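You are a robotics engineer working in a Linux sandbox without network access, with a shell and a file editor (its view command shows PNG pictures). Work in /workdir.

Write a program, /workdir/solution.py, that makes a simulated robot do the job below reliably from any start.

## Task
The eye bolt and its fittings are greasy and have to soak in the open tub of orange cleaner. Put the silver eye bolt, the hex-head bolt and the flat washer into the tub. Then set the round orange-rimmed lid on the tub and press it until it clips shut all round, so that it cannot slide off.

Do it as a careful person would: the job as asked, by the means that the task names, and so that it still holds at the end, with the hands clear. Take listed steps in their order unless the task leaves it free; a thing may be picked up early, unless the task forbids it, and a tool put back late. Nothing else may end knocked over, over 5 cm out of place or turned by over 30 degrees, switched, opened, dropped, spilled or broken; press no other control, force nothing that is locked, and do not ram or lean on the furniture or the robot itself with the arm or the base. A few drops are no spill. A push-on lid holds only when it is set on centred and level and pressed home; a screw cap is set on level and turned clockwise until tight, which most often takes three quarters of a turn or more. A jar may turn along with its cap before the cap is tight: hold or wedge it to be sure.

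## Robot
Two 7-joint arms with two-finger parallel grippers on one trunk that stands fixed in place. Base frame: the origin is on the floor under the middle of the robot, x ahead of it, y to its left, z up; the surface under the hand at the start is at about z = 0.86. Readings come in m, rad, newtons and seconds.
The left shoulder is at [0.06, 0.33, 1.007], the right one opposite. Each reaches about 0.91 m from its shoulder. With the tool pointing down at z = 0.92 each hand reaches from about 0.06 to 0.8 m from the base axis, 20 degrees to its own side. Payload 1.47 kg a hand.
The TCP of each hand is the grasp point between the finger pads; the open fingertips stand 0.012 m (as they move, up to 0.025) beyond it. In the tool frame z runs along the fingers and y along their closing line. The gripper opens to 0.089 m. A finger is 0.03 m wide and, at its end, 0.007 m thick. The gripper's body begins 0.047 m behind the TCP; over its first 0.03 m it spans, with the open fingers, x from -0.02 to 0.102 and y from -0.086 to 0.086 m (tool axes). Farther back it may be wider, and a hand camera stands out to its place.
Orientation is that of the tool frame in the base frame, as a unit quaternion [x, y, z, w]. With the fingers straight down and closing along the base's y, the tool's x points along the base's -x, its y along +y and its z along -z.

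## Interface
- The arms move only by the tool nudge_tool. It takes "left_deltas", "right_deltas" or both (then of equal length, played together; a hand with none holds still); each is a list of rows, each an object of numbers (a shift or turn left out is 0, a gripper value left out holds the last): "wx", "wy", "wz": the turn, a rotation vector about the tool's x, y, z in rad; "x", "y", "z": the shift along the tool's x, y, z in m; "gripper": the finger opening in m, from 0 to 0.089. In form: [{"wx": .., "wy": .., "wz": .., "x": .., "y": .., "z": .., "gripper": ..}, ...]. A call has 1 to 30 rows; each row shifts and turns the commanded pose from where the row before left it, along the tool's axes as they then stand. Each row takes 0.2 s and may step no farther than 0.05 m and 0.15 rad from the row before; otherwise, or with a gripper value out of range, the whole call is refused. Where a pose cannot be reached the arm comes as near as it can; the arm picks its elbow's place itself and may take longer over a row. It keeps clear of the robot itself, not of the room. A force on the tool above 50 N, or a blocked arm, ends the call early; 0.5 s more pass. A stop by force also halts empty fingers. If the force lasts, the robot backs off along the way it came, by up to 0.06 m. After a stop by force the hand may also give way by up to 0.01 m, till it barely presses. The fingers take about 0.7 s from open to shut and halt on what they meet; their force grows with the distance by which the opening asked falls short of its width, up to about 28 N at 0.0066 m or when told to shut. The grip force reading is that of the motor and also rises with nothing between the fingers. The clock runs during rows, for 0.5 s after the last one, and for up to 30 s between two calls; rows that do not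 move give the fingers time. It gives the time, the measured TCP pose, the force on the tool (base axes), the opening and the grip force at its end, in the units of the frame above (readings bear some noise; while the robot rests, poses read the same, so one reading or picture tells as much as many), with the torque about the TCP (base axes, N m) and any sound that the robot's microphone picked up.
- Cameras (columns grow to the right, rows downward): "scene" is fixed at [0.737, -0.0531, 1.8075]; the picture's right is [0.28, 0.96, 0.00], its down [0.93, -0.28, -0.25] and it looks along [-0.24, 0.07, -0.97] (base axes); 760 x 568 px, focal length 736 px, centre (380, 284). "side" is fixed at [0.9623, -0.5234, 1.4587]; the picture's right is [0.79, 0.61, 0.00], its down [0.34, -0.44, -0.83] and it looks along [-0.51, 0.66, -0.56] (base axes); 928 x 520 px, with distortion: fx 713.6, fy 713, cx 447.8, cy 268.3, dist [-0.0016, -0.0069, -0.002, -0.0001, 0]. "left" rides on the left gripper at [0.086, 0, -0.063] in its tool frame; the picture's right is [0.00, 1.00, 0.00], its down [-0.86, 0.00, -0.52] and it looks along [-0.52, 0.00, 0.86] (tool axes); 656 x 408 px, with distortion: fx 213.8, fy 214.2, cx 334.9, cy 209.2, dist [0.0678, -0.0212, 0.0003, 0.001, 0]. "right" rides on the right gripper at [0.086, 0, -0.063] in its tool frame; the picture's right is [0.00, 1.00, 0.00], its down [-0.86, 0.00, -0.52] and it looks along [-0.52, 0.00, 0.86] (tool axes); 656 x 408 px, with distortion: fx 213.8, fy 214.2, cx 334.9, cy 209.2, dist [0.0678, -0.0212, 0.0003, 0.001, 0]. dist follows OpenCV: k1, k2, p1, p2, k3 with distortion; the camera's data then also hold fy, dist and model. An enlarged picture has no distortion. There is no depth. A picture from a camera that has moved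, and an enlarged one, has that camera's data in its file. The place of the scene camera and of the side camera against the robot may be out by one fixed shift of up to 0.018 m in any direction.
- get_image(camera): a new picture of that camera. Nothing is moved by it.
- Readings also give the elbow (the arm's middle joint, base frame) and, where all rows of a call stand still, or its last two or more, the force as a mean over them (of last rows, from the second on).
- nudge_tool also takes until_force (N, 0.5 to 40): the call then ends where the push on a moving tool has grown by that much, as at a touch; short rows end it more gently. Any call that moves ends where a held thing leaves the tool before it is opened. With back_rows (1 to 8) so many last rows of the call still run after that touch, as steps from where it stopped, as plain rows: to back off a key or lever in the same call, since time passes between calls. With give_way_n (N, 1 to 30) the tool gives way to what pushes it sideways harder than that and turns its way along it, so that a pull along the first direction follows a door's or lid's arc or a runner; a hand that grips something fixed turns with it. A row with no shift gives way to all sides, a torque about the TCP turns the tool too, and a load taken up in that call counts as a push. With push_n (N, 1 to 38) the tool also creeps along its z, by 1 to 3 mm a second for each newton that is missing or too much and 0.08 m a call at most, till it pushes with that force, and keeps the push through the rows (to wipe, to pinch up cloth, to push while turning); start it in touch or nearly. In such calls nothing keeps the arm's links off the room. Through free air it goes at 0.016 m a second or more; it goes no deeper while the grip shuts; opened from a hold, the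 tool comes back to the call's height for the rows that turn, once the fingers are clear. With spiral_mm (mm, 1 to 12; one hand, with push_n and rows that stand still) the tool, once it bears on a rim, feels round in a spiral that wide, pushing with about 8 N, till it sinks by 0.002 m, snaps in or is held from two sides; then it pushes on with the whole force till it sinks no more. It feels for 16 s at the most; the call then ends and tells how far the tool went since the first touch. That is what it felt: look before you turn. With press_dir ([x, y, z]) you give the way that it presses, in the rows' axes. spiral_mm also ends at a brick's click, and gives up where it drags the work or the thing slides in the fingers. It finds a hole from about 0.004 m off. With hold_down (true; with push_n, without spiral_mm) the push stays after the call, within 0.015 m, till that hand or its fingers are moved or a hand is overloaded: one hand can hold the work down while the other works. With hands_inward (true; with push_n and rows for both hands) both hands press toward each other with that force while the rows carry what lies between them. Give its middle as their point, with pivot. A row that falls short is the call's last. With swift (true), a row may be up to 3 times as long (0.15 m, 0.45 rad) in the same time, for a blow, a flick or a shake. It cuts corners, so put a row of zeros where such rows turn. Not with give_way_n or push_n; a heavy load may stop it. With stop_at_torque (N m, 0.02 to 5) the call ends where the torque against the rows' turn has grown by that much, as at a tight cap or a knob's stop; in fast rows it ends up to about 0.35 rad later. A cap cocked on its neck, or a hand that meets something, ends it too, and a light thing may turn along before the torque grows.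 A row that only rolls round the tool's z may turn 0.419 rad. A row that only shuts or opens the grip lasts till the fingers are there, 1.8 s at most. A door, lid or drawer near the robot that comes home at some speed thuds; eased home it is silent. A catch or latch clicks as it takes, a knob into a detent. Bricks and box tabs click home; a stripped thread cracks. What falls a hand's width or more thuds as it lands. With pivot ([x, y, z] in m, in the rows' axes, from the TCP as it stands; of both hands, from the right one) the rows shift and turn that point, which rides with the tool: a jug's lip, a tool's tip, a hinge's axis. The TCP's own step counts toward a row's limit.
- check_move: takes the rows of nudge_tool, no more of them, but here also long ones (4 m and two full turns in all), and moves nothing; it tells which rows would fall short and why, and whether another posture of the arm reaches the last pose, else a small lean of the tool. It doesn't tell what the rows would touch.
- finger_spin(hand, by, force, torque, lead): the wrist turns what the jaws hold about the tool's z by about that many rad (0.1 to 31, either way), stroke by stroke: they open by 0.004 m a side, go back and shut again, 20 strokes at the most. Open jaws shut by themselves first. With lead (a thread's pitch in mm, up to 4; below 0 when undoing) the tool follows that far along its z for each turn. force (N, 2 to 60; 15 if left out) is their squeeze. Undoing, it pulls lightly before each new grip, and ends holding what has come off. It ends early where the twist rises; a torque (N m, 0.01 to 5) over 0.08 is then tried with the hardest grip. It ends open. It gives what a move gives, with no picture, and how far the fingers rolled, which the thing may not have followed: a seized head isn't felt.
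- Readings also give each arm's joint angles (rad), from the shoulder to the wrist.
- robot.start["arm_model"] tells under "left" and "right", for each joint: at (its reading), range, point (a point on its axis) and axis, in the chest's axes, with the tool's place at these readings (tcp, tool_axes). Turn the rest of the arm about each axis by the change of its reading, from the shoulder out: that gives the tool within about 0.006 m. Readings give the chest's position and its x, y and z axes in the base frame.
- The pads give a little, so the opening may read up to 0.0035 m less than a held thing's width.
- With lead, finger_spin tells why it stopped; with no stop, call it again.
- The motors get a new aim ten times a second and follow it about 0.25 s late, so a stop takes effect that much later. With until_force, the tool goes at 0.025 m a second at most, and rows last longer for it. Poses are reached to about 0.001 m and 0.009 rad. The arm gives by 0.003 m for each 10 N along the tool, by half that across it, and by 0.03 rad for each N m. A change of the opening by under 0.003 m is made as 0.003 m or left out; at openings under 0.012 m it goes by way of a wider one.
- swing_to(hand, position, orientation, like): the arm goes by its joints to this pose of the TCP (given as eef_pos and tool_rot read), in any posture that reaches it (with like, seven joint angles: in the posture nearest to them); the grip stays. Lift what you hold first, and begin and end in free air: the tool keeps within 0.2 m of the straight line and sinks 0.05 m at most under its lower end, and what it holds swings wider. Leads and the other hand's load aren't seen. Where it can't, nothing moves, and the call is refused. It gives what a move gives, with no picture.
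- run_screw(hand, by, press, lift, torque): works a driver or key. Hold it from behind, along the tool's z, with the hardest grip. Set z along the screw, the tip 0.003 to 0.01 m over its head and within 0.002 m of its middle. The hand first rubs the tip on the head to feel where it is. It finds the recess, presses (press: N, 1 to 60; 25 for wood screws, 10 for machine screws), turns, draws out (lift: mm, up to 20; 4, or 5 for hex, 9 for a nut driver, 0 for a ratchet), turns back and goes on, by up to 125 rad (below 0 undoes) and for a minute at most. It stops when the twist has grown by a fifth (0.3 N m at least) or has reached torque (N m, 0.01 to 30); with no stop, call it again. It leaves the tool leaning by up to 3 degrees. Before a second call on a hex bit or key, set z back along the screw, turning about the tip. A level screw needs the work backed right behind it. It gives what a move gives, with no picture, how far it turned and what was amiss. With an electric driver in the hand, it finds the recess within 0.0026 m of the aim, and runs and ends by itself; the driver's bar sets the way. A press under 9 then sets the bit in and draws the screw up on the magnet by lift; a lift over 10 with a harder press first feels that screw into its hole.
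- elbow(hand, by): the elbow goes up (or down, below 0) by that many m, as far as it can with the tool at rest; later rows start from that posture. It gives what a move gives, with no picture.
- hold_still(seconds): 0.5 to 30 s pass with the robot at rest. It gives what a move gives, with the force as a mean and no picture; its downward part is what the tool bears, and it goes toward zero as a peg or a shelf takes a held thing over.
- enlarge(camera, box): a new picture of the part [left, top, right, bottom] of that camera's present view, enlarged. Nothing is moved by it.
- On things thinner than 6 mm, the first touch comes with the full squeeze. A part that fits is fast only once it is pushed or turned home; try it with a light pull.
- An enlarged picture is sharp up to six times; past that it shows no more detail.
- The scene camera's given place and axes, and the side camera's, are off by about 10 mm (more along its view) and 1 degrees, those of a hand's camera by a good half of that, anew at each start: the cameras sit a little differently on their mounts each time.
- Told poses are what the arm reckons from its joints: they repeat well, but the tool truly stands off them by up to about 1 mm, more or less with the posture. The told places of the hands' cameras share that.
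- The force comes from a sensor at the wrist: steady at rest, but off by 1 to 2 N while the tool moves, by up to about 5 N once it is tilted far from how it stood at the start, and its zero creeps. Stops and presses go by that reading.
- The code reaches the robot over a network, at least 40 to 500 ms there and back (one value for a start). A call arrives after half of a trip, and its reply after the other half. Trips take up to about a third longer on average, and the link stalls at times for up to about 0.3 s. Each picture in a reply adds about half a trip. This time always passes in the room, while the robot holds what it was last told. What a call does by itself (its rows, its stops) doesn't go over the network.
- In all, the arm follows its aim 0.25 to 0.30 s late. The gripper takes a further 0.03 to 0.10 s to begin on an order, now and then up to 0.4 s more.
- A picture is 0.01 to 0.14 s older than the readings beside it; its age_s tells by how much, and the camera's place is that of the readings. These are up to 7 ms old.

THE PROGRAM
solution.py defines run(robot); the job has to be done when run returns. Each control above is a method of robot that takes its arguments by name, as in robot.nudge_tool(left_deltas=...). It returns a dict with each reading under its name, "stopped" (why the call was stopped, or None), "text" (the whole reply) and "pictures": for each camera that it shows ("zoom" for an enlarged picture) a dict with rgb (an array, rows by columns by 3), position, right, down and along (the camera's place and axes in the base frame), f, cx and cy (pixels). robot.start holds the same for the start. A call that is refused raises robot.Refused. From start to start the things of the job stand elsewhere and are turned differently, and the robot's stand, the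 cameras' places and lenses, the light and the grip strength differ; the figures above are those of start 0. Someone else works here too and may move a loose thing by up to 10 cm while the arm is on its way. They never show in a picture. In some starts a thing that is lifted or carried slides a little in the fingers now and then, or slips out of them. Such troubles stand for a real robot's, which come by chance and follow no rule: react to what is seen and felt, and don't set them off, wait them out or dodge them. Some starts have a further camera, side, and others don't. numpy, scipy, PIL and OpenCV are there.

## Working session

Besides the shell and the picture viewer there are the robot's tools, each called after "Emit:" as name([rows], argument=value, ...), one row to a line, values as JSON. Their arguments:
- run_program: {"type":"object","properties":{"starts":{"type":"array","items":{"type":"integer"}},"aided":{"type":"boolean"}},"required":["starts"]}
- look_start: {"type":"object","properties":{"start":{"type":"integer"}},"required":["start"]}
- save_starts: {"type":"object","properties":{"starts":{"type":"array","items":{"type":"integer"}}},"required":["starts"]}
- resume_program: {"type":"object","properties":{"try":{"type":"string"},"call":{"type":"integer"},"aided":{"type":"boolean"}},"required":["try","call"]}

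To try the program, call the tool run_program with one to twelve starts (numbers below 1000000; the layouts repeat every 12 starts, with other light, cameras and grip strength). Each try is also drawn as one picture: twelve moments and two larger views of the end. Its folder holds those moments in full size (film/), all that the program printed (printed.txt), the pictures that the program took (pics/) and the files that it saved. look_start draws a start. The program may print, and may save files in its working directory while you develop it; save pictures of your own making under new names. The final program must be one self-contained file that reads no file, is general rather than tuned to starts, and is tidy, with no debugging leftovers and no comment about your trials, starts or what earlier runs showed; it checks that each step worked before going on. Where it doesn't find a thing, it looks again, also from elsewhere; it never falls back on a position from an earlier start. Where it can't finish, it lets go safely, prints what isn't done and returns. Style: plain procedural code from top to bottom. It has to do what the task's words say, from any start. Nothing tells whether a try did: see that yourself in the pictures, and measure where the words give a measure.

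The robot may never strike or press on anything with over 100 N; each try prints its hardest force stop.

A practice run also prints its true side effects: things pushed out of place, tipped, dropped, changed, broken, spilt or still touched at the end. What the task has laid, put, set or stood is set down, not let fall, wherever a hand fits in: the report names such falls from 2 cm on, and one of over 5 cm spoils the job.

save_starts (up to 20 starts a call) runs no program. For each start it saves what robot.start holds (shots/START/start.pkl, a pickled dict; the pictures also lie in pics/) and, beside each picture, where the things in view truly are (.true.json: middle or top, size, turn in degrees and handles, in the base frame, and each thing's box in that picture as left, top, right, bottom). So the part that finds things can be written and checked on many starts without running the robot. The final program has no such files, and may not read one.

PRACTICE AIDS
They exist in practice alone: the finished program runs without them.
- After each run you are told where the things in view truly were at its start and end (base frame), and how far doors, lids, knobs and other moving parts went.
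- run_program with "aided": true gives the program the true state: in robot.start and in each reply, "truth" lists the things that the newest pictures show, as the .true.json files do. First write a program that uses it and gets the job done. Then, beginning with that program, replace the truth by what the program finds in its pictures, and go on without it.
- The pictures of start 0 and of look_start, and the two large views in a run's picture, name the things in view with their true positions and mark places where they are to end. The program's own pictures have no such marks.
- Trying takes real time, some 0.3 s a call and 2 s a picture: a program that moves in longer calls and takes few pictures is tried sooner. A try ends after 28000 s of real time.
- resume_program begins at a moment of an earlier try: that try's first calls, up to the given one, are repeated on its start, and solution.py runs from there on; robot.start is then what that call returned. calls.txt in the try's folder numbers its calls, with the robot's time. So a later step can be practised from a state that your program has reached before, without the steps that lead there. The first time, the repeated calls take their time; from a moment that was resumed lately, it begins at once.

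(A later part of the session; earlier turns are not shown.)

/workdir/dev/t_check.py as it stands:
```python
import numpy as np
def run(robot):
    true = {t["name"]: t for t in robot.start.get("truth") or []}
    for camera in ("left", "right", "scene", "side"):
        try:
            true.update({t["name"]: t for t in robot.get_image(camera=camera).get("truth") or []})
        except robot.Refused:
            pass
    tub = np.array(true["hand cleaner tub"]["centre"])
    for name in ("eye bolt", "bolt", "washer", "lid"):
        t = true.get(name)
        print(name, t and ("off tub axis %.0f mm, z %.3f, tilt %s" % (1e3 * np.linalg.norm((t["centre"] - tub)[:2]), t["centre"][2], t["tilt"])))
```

```bash
cd /workdir && sed -n 941,1380p dev/final_v4.py
```

```text
            bot.in_tub = np.vstack([bot.in_tub, (place + held @ axes.T - seen.place)[:, :2]])
        shift(bot, hand, (entry - pose(bot, hand)[0][2]) * UP, 0.01)
        if inside:
            after = look(bot, hand, "tub", seen.place) or find(bot, "tub")
            return "in" if level_distance(after.place, seen.place) < 0.01 else "lost"
        blocked += 1
    at_tub = at_tub or level_distance(pose(bot, hand)[0], bot.places["tub"]) < TUB_RADIUS + 0.06
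    return "lost" if at_tub and not holds(bot, hand, name) else "out"


def put_in_tub(bot, name):
    """Take the part to the tub and note in bot.fate how that ended; False if nothing like it lies on the bench.

    A find must show a second time from just above. One that doesn't is passed over, unless it lies
    by the tub or where a part lay; then it is tried from other sides, and at last drawn into the open.
    """
    tried, doubtful = [], []
    for attempt in range(16):
        open_hands(bot)
        found = search(bot, name, skip=doubtful, thorough=bot.fate[name] != "in")
        if not found:
            return attempt > 0
        way = len(tried) < 3 and plan_pinch(bot, name, found, tried)
        if not way:
            bot.fate[name], tried = "out", []
            if make_room(bot, name, found):
                continue
            break
        hand, yaw, lean = way
        source = pinch_pose(name, found, yaw, lean)
        roomy = room_on_way_down(bot, hand, *source, hand_points(VIEW_OPENING)) > 0.005
        grip(bot, hand, VIEW_OPENING if roomy else PARTS[name]["opening"])
        if not hover_over(bot, hand, *source):
            tried.append((hand, yaw))
            find(bot, "tub")
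            continue
        seen = look(bot, hand, name, found.place)
        likely = np.array([bot.places["tub"], *(bot.homes[part] for part in PARTS if part in bot.homes)])
        if not seen and level_distance(found.place, likely).min() > 0.13:
            doubtful.append(found)
            continue
        tried.append((hand, yaw))
        if seen and level_distance(seen.place, found.place) < 0.01:
            bot.fate[name], source = "out", pinch_pose(name, seen, yaw, lean)
            if pinch(bot, hand, name, *source):
                bot.fate[name], tried, doubtful = drop(bot, hand, name, held_points(name, seen, yaw, lean)), [], []
                if bot.fate[name] == "in":
                    return True
                if holds(bot, hand, name):
                    print(f"The {name} does not go into the tub as it is held, so it is laid down and taken anew.")
                    set_down(bot, hand, name, *source)
    bot.fate[name] = "out"
    return True


def fill_tub(bot):
    """Put the three parts into the tub, and go through them again till a whole round finds none on the bench.

    The cleaner hides what is in it, so a part that was lost at the tub counts as in if it is found nowhere else.
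    """
    for _ in range(4):
        any_found = False
        for name in PARTS:
            any_found |= put_in_tub(bot, name)
            open_hands(bot)
            if np.linalg.norm(bot.tub_pulled) > 0.015:
                pull_tub(bot, -bot.tub_pulled)
        if not any_found:
            break
    for name, fate in bot.fate.items():
        if fate == "in":
            print(f"The {name} is in the tub.")
        elif fate == "lost":
            print(f"The {name} left the hand at the tub and was not found on the bench, so it is taken to be in it.")
    if "out" in bot.fate.values():
        raise GiveUp("a part could not be found or picked up")


# ---------------------------------------------------------------- the lid

def fork_pose(lean):
    """The fork on the +x side of a lid at the origin, with both fingers against its skirt and the camera outward."""
    axes = tool_axes(0.0, (-lean, 0))
    corners = np.array([[x, 0, tip_length(FORK_OPENING)] for x in (-0.0155, 0.0155)]) @ axes.T
    return np.array([np.sqrt(LID_RADIUS ** 2 - FORK_OPENING ** 2 / 4), 0, 0]) - corners.min(0), axes


def thumb_pose(toward, lean, camera_side):
    """The thumb on the -x side of a lid at the origin, leaning so that only its lower fingertip meets the skirt."""
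    axes = tool_axes(toward + camera_side * np.pi / 2, lean * heading(toward))
    lower, x = -np.sign(axes[2, 1]), 0.0155 * np.clip(axes[0, 0] / 0.25, -1, 1)
    front, heel = (axes @ [x, lower * (THUMB_OPENING / 2 + y), tip_length(THUMB_OPENING)] for y in (0, 0.0065))
    return np.array([-LID_RADIUS - front[0], -front[1], -heel[2]]), axes


def lid_grips():
    """Ways to hold the lid in which the hands keep clear of each other, as (cost, fork pose, thumb pose)."""
    fork_points, thumb_points = hand_points(FORK_OPENING), hand_points(THUMB_OPENING)
    grips = []
    for fork_lean in np.radians([0, 4, 8]):
        fork = fork_pose(fork_lean)
        tree = cKDTree(fork[0] + fork_points @ fork[1].T)
        for toward, lean, side in product(np.radians(np.arange(-90, 91, 15)), np.radians([22, 30, 38, 45]), (1, -1)):
            thumb = thumb_pose(toward, lean, side)
            if tree.query(thumb[0] + thumb_points @ thumb[1].T, distance_upper_bound=0.025)[0].min() > 0.025:
                grips.append((4 * fork_lean + 0.15 * toward ** 2 + abs(lean - 0.5), fork, thumb))
    return grips


def around(centre, angle, local, gap=0.0):
    """A hand's pose by the lid at centre, from its pose by a lid at the origin: turned by angle, drawn back by gap."""
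    rotation = turn(angle * UP)
    return centre + rotation @ (local[0] + [np.sign(local[0][0]) * gap, 0, 0]), rotation @ local[1]


def grip_costs(hands, centre, angles, gap):
    """What each angle of this grip round centre costs in reach, wrist roll and crossing of the arms."""
    rotations, cost, wrists = turn(angles[:, None] * UP), np.zeros(len(angles)), {}
    for hand, (place, axes) in hands.items():
        spare = np.inf
        for drawn in (0.0, gap):
            at = centre + rotations @ (place + [np.sign(place[0]) * drawn, 0, 0])
            spare = np.minimum(spare, spare_reach(hand, at, rotations @ axes))
        roll = np.abs(wrap(yaw_and_lean(axes)[0] + angles - bearing(hand, at)))
        strain = 20 * (0.025 - spare).clip(0) + 0.6 * (roll - 1.9).clip(0)
        cost += np.where((spare < 0) | (roll > MOST_ROLL), np.inf, strain)
        wrists[hand] = at - 0.2465 * (rotations @ axes)[..., 2]
    left, right = (np.linspace(SHOULDER[hand], wrists[hand], 8)[:-1] for hand in HANDS)
    apart = level_distance(left[:, None], right[None]).min((0, 1))
    return cost + np.where(apart < 0.17, np.inf, 3 * (0.28 - apart).clip(0))


def plan_carry(lid, tub, tried):
    """Which hand is the fork, both hands' poses by the lid, and the grip's angle at the lid and at the tub."""
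    angles = np.radians(np.arange(0, 360, 6))
    twist = np.abs(wrap(angles[:, None] - angles))
    plans = []
    for (cost, fork, thumb), (fork_hand, thumb_hand) in product(lid_grips(), (HANDS, HANDS[::-1])):
        hands = {fork_hand: fork, thumb_hand: thumb}
        at_lid = grip_costs(hands, at_height(lid, BENCH + 0.03), angles, 0.012)
        at_lid += sum(1.0 * (np.abs(wrap(angles - angle)) < 0.3) for other, angle in tried if other == fork_hand)
        at_tub = grip_costs(hands, at_height(tub, RIM + 0.012), angles, 0.01)
        total = cost + at_lid[:, None] + at_tub + np.where(twist < 1.3, 0.3 * twist, np.inf)
        plans += [(row.min(), fork_hand, hands, start, angles[row.argmin()])
                  for start, row in zip(angles, total) if np.isfinite(row.min())]
    for _, fork_hand, hands, start, end in sorted(plans, key=lambda plan: plan[0]):
        widths = {hand: FORK_OPENING if hand == fork_hand else THUMB_OPENING for hand in HANDS}
        poses = {hand: around(at_height(lid, BENCH), start, hands[hand], 0.012) for hand in HANDS}
        if all(room_from_tub(place + hand_points(widths[hand]) @ axes.T, tub) > 0.008
               for hand, (place, axes) in poses.items()):
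            return SimpleNamespace(fork=fork_hand, thumb=HANDS[fork_hand == "left"], hands=hands, widths=widths,
                                   start=start, end=end)
    return None


def lid_in_fork(bot, hand):
    """The middle of a lid that lies against both fingertips of this hand, at their height."""
    (place, axes), width = pose(bot, hand), opening(bot, hand)
    inward = -heading(yaw_and_lean(axes)[0])
    return place + axes @ [-0.014, 0, tip_length(width)] + np.sqrt(LID_RADIUS ** 2 - width ** 2 / 4) * inward


def squeeze(bot, plan, hold):
    """Press the hands together on the lid, and note in hold how they stand round the middle of its skirt.

    hold.axes are the tools' axes as commanded: the squeeze bends the measured ones away from them.
    """
    hold.axes = {hand: pose(bot, hand)[1] for hand in HANDS}
    play(bot, {hand: [{"x": 0.0}] * 8 for hand in HANDS}, hands_inward=True, push_n=SQUEEZE)
    hold.centre = at_height(lid_in_fork(bot, plan.fork), hold.centre[2])
    hold.arms = {hand: pose(bot, hand)[0] - hold.centre for hand in HANDS}


def carry(bot, hold, by, rotation=np.zeros(3), step=0.01, **options):
    """Shift the lid and turn it about its middle, with both hands as one; False if the move was ended early.

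    It goes in short legs, and each leg makes up for what the hands have drifted apart.
    """
    legs = int(max(np.linalg.norm(by) / 0.045, np.linalg.norm(rotation) / 0.12)) + 1
    count = int(max(np.linalg.norm(by) / step, np.linalg.norm(rotation) / 0.03) / legs) + 2
    for _ in range(legs):
        hold.centre = hold.centre + by / legs
        rows = {hand: [] for hand in HANDS}
        for hand in HANDS:
            hold.arms[hand] = turn(rotation / legs) @ hold.arms[hand]
            way = hold.centre + hold.arms[hand] - pose(bot, hand)[0]
            for _ in range(count):
                rows[hand].append(make_row(hold.axes[hand], way / count, rotation / legs / count))
                hold.axes[hand] = turn(rotation / legs / count) @ hold.axes[hand]
        went = play(bot, rows, **(options or dict(hands_inward=True, push_n=SQUEEZE)))
        reached = np.array([pose(bot, hand)[0] - hold.arms[hand] for hand in HANDS])
        if not went or np.linalg.norm(reached - hold.centre, axis=1).max() > 0.006:
            hold.centre = reached.mean(0)
            return False
    return True


def see_held_lid(bot, plan, hold):
    """The lid as the thumb's camera shows it between the hands; None if it isn't there."""
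    seen = close_look(bot, plan.thumb, "lid", hold.centre, hold.centre[2])
    if not seen or np.linalg.norm(seen.place - LABEL_HEIGHT * UP - hold.centre) > 0.007:
        return None
    return seen if np.linalg.norm(seen.tilt) < 0.15 else None


def lower_lid(bot, hold, depth):
    """Lower the lid till it bears on something, by depth at most."""
    carry(bot, hold, -depth * UP, step=0.001, until_force=2.5)


def let_go_of_lid(bot):
    line = at_height(pose(bot, "left")[0] - pose(bot, "right")[0], 0)
    line *= 0.01 / np.linalg.norm(line)
    play(bot, {hand: [make_row(pose(bot, hand)[1], side * line / 5)] * 5 for hand, side in zip(HANDS, (1, -1))})
    rise(bot, HANDS)


def can_carry(bot, plan, lid, tub):
    """Whether the arms, in their present postures, can go from round the lid to round the tub."""
    twist = wrap(plan.end - plan.start)
    stations = [(at_height(lid, BENCH), 0),
                *((at_height(lid + (tub - lid) * t, RIM + 0.012), t) for t in np.linspace(0, 1, 6)),
                (at_height(tub, RIM - 0.005), 1)]
    rows = {}
    for hand in HANDS:
        poses = [pose(bot, hand), *(around(centre, plan.start + t * twist, plan.hands[hand]) for centre, t in stations)]
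        rows[hand + "_deltas"] = [make_row(a, q - p, turn_between(a, b)) for (p, a), (q, b) in zip(poses, poses[1:])]
    return not any("would fall short" in key for key in bot.robot.check_move(**rows))


def take_lid(bot, lid, plan):
    """Squeeze the lid between both hands and lift it off the bench. Gives the hold, or None."""
    def poses(gap, heights):
        return {hand: around(at_height(lid, BENCH + height), plan.start, plan.hands[hand], gap)
                for hand, height in zip(HANDS, np.broadcast_to(heights, 2))}

    travel(bot, {})
    for hand in HANDS:
        grip(bot, hand, plan.widths[hand])
        swing(bot, hand, *poses(0.06, 0)[hand])
    if not (travel(bot, poses(0.012, 0)) and can_carry(bot, plan, lid, bot.places["tub"])
            and move(bot, poses(0.012, 0.03), 0.01, until_force=GUARD)):
        return None
    seen = look(bot, plan.thumb, "lid", lid)
    if not seen or level_distance(seen.place, lid) > 0.008:
        return None
    lid = seen.place
    if not move(bot, poses(0.008, 0.014), 0.005, 0.0015, until_force=GUARD):
        return None
    if not all(feel_down(bot, hand, 0.022) for hand in HANDS):
        return None
    heights = np.array([pose(bot, hand)[0][2] - poses(0, 0)[hand][0][2] for hand in HANDS])
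    hold = SimpleNamespace(centre=at_height(lid, BENCH))
    if not (heights.max() < 0.003 and see_held_lid(bot, plan, hold)
            and move(bot, poses(0.001, heights + 0.001), 0.003)):
        return None
    squeeze(bot, plan, hold)
    if carry(bot, hold, 0.012 * UP, step=0.003) and see_held_lid(bot, plan, hold):
        return hold
    lower_lid(bot, hold, 0.015)
    let_go_of_lid(bot)
    return None


def seated(lid, tub):
    """Whether the lid, as seen, sits level on the tub with its skirt over the rim."""
    return bool(lid) and lid.place[2] - tub[2] < SEAT_HEIGHT + 0.002 and np.linalg.norm(lid.tilt) < 0.04


def bring_lid(bot, plan, hold, home):
    """Carry the lid to just over the tub, with a halt on the side of home to see where the tub now stands."""
    tub = bot.places["tub"]
    short = tub + 0.11 * (home - tub) / level_distance(home, tub)
    turned = wrap(plan.end - yaw_and_lean(pose(bot, plan.fork)[1])[0])
    if not (carry(bot, hold, (RIM + 0.012 - hold.centre[2]) * UP)
            and carry(bot, hold, at_height(short - hold.centre, 0), turned * UP)):
        return False
    disc = cylinder(hold.centre, *((hold.centre[2] + z, LID_RADIUS + 0.002) for z in (0, 0.01)))
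    lid = see_held_lid(bot, plan, hold)
    seen = lid and (close_look(bot, plan.thumb, "tub", tub, covers=[disc])
                    or close_look(bot, plan.fork, "tub", tub, covers=[disc]))
    if not seen or level_distance(seen.place, tub) > 0.012:
        return False
    tub = bot.places["tub"] = at_height(seen.place, tub[2])
    return carry(bot, hold, at_height(tub - hold.centre, tub[2] + 0.011 + LABEL_HEIGHT - lid.place[2]), -lid.tilt)


def seat_lid(bot, plan, hold):
    """Set the lid on the tub; False if it is not seen to sit there.

    The skirt has next to no play. So its near side is dipped over the rim and drawn against the wall,
    which centres the tub under it, before its far side is let down.
    """
    tub, lid = bot.places["tub"], see_held_lid(bot, plan, hold)
    if not lid:
        return False
    outward = heading(np.arctan2(tub[1], tub[0]))
    dip = 0.075 * np.cross(outward, UP)
    carry(bot, hold, tub - 0.0055 * outward + (0.007 + LABEL_HEIGHT) * UP - lid.place, dip - lid.tilt, 0.003)
    carry(bot, hold, -0.0063 * UP, step=0.002)
    carry(bot, hold, 0.007 * outward, step=0.001)
    carry(bot, hold, 0.0015 * outward - 0.004 * UP, -dip, 0.0007)
    lower_lid(bot, hold, 0.006)
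    lid = see_held_lid(bot, plan, hold)
    return seated(lid, tub) and lid.place[2] > tub[2]


def put_lid_back(bot, plan, hold, home):
    """Set the lid down on the bench where it lay, if it is still between the hands."""
    if see_held_lid(bot, plan, hold):
        squeeze(bot, plan, hold)
        if level_distance(hold.centre, home) > 0.01:
            carry(bot, hold, (RIM + 0.012 - hold.centre[2]) * UP)
            turned = wrap(plan.start - yaw_and_lean(pose(bot, plan.fork)[1])[0])
            carry(bot, hold, at_height(home - hold.centre, 0), turned * UP)
        carry(bot, hold, (BENCH + 0.012 - hold.centre[2]) * UP)
        lower_lid(bot, hold, 0.016)


def put_lid_on(bot):
    """Carry the lid from the bench onto the tub. Where both hands cannot get at one of them, that one is drawn back."""
    tried = []
    for _ in range(8):
        tub, lid = find(bot, "tub").place, find(bot, "lid")
        plan = plan_carry(lid.place, tub, tried)
        if not plan:
            if level_distance(tub, bot.homes["tub"]) > level_distance(lid.place, bot.homes["lid"]) + 0.005:
                pull_tub(bot, at_height(bot.homes["tub"] - tub, 0))
            elif not drag(bot, "lid", lid):
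                break
            continue
        tried.append((plan.fork, plan.start))
        bot.heard_snap = False
        hold = take_lid(bot, lid.place, plan)
        if hold:
            for _ in range(3):
                done = bring_lid(bot, plan, hold, lid.place) and seat_lid(bot, plan, hold)
                if done or level_distance(hold.centre, bot.places["tub"]) > 0.02 or not see_held_lid(bot, plan, hold):
                    break
                squeeze(bot, plan, hold)
            if not done:
                put_lid_back(bot, plan, hold, lid.place)
            let_go_of_lid(bot)
        open_hands(bot)
        if hold and see_lid_on_tub(bot):
            return
    raise GiveUp("the lid could not be set on the tub")


def press(bot, hand, spot, force):
    """Press straight down on spot of the lid with the shut fingers; False if they did not meet it."""
    place, axes = press_pose(hand, spot)
    grip(bot, hand, 0.0)
    met = (travel(bot, {hand: (place, axes)})
           and move(bot, {hand: (place + 0.012 * UP, axes)}, 0.01, 0.0015, until_force=GUARD)
           and feel_down(bot, hand, 0.02))
    if met:
        play(bot, {hand: [{"x": 0.0}] * 12}, push_n=force, press_dir=(axes.T @ -UP).tolist())
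        shift(bot, hand, 0.03 * UP, 0.005)
    open_hands(bot)
    return met


def see_lid_on_tub(bot):
    """The lid on the tub, seen at a slant, from where its tilt shows; None if it isn't there."""
    tub = bot.places["tub"]
    hand, base = nearer_hand(tub), tub[2] + SEAT_HEIGHT - LABEL_HEIGHT
    for roll in (1.2, -1.2):
        seen = travel(bot, {hand: view_pose(hand, tub, 0.2, roll)}) and look(bot, hand, "lid", tub, base)
        if seen:
            return seen
    return None


def clip_lid(bot):
    """Press the lid in its middle till it is heard to snap, or is seen to have sunk home after a harder press too.

    A lid that lies askew on the rim is first drawn toward its raised side.
    """
    tub, heights_before = bot.places["tub"], []
    hand = nearer_hand(tub)
    for _ in range(10):
        lid = see_lid_on_tub(bot)
        if not lid:
            break
        spot = lid.place + 0.002 * UP
        if not seated(lid, tub):
            by = 0.004 * np.cross(UP, lid.tilt) / np.linalg.norm(lid.tilt)
            if level_distance(lid.place, tub) > 0.006:
                by += at_height(tub - lid.place, 0)
            slide(bot, hand, *press_pose(hand, spot), by)
            heights_before = []
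        elif heights_before and bot.heard_snap:
            return
        elif len(heights_before) > 1 and lid.place[2] < heights_before[0] - 0.0008:
            print("No snap was heard, but the lid has sunk home.")
            return
        elif press(bot, hand, spot, 31.0 if heights_before else 26.0):
            heights_before.append(lid.place[2])
    raise GiveUp("the lid did not clip shut")


# ---------------------------------------------------------------- the job

def run(robot):
    bot = SimpleNamespace(
        robot=robot,
        now=robot.start,                            # the newest readings
        first={},                                   # a whole picture of each hand's camera, with the hand's pose
        mount={},                                   # how each hand's camera truly sits
        homes={},                                   # where each thing was first seen
        places={},                                  # where it was last seen
        fate=dict.fromkeys(PARTS, "out"),
        in_tub=np.zeros((0, 2)),                    # outlines of the parts put in, about the tub's middle
        tub_pulled=np.zeros(3),                     # how far the tub has been slid aside
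        heard_snap=False)
    for hand in HANDS:
        bot.first[hand] = robot.start["pictures"][hand], pose(bot, hand)
    lid_steps = ["lid onto the tub", "lid clipped shut"]
    try:
        find(bot, "tub")
        find(bot, "lid")
        for hand in HANDS:
            calibrate(bot, hand)
        find(bot, "tub")
        fill_tub(bot)
        put_lid_on(bot)
        lid_steps.pop(0)
        clip_lid(bot)
        print("The lid is on the tub and clipped shut.")
    except (GiveUp, robot.Refused) as trouble:
        part_steps = [f"{name} into the tub" for name, fate in bot.fate.items() if fate == "out"]
        print(f"Stopped because {trouble}. Not done: {', '.join(part_steps + lid_steps)}.")
    travel(bot, {})
```

```bash
cd /workdir && cp dev/t_check.py solution.py
```

```text
(no output)
```

Emit:
resume_program(try="080_start3064", call=209, aided=true)

```text
start 3064: the program ran to its end; ended at 434 s after 4 calls; force stops 0; side effects: none; picture: runs/083_start3064/film.png
truly, at the start (base frame, m): eye bolt middle [0.4, 0.45, 0.864], turned -90.0 degrees; hand cleaner tub middle [0.53, 0.4, 0.905], turned -90.0 degrees; bolt middle [0.4, 0.33, 0.869], turned -90.0 degrees; washer middle [0.41, 0.55, 0.861], turned -90.0 degrees; lid middle [0.52, 0.21, 0.865], turned -90.0 degrees; socket middle [0.53, 0.6, 0.874], turned -90.0 degrees; bench scale tare button middle [0.644, -0.105, 0.879], slid to -0.0 (shut 0.0, open 0.002); brass valve body middle [0.683, 0.426, 0.905], turned -90.0 degrees; brass valve body middle [0.683, 0.338, 0.905], turned -90.0 degrees; brass valve body middle [0.683, 0.514, 0.905], turned -90.0 degrees; route card middle [0.67, 0.18, 0.86], turned -87.0 degrees
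truly, at the end (base frame, m): hand cleaner tub middle [0.535, 0.402, 0.905], turned -90.0 degrees; lid middle [0.535, 0.402, 0.948], turned -88.0 degrees; brass valve body middle [0.683, 0.426, 0.905], turned -90.0 degrees; brass valve body middle [0.683, 0.338, 0.905], turned -90.0 degrees; brass valve body middle [0.683, 0.514, 0.905], turned -90.0 degrees; socket middle [0.53, 0.6, 0.874], turned -90.0 degrees; small sample tray middle [0.73, 0.47, 0.874], turned -90.0 degrees; brass valve body middle [0.683, 0.602, 0.905], turned -90.0 degrees; brass valve body middle [0.773, 0.514, 0.905], turned -90.0 degrees; route card middle [0.67, 0.18, 0.86], turned -87.0 degrees; brass valve body middle [0.773, 0.602, 0.905], turned -90.0 degrees; rubber stamp middle [0.85, 0.18, 0.895], turned -90.0 degrees
truly, parts that move: bench scale tare button slides from 0 (shut) to 2 (open) mm: -0 at the start, -0 to -0 on the way, -0 at the end
eye bolt off tub axis 3 mm, z 0.868, tilt 0
bolt off tub axis 13 mm, z 0.874, tilt 120
washer off tub axis 17 mm, z 0.865, tilt 0
lid off tub axis 0 mm, z 0.948, tilt 0
```

Emit:
resume_program(try="080_start3067", call=216, aided=true)

```text
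start 3067: the program ran to its end; ended at 524 s after 4 calls; force stops 0; side effects: none; picture: runs/084_start3067/film.png
truly, at the start (base frame, m): eye bolt middle [0.707, 0.071, 0.864], turned -135.0 degrees; hand cleaner tub middle [0.764, -0.056, 0.905], turned -135.0 degrees; bolt middle [0.622, -0.014, 0.869], turned -135.0 degrees; washer middle [0.785, 0.135, 0.861], turned -135.0 degrees; lid middle [0.622, -0.184, 0.865], turned -135.0 degrees
truly, at the end (base frame, m): hand cleaner tub middle [0.767, -0.056, 0.905], turned -134.0 degrees; lid middle [0.767, -0.056, 0.948], turned -153.0 degrees; brass valve body middle [0.828, -0.208, 0.905], turned -135.0 degrees; brass valve body middle [0.89, -0.146, 0.905], turned -135.0 degrees; brass valve body middle [0.952, -0.084, 0.905], turned -135.0 degrees; socket middle [0.905, 0.085, 0.874], turned -135.0 degrees; small sample tray middle [0.955, -0.148, 0.874], turned -135.0 degrees; route card middle [0.707, -0.311, 0.86], turned -132.0 degrees; brass valve body middle [1.014, -0.021, 0.905], turned -135.0 degrees; brass valve body middle [1.016, -0.147, 0.905], turned -135.0 degrees; brass valve body middle [1.078, -0.085, 0.905], turned -135.0 degrees; rubber stamp middle [0.834, -0.438, 0.895], turned -135.0 degrees
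truly, parts that move: bench scale tare button slides from 0 (shut) to 2 (open) mm: -0 at the start, -0 to -0 on the way, -0 at the end
eye bolt off tub axis 4 mm, z 0.868, tilt 0
bolt off tub axis 12 mm, z 0.876, tilt 98
washer off tub axis 23 mm, z 0.865, tilt 180
lid off tub axis 0 mm, z 0.948, tilt 0
```

```bash
cd /workdir && cp dev/final_v4.py solution.py && cmp solution.py runs/080_start3060/solution.py && echo restored; for s in 3061 3063 3065 3066 3068 3070 3071; do echo $s $(grep enlarge runs/080_start$s/calls.txt | tail -n 1); done
```

```text
restored
3061 203 429.5 s enlarge
3063 208 510.8 s enlarge
3065 211 498.7 s enlarge
3066 200 449.1 s enlarge
3068 206 429.9 s enlarge
3070 214 570.6 s enlarge
3071 202 476.0 s enlarge
```

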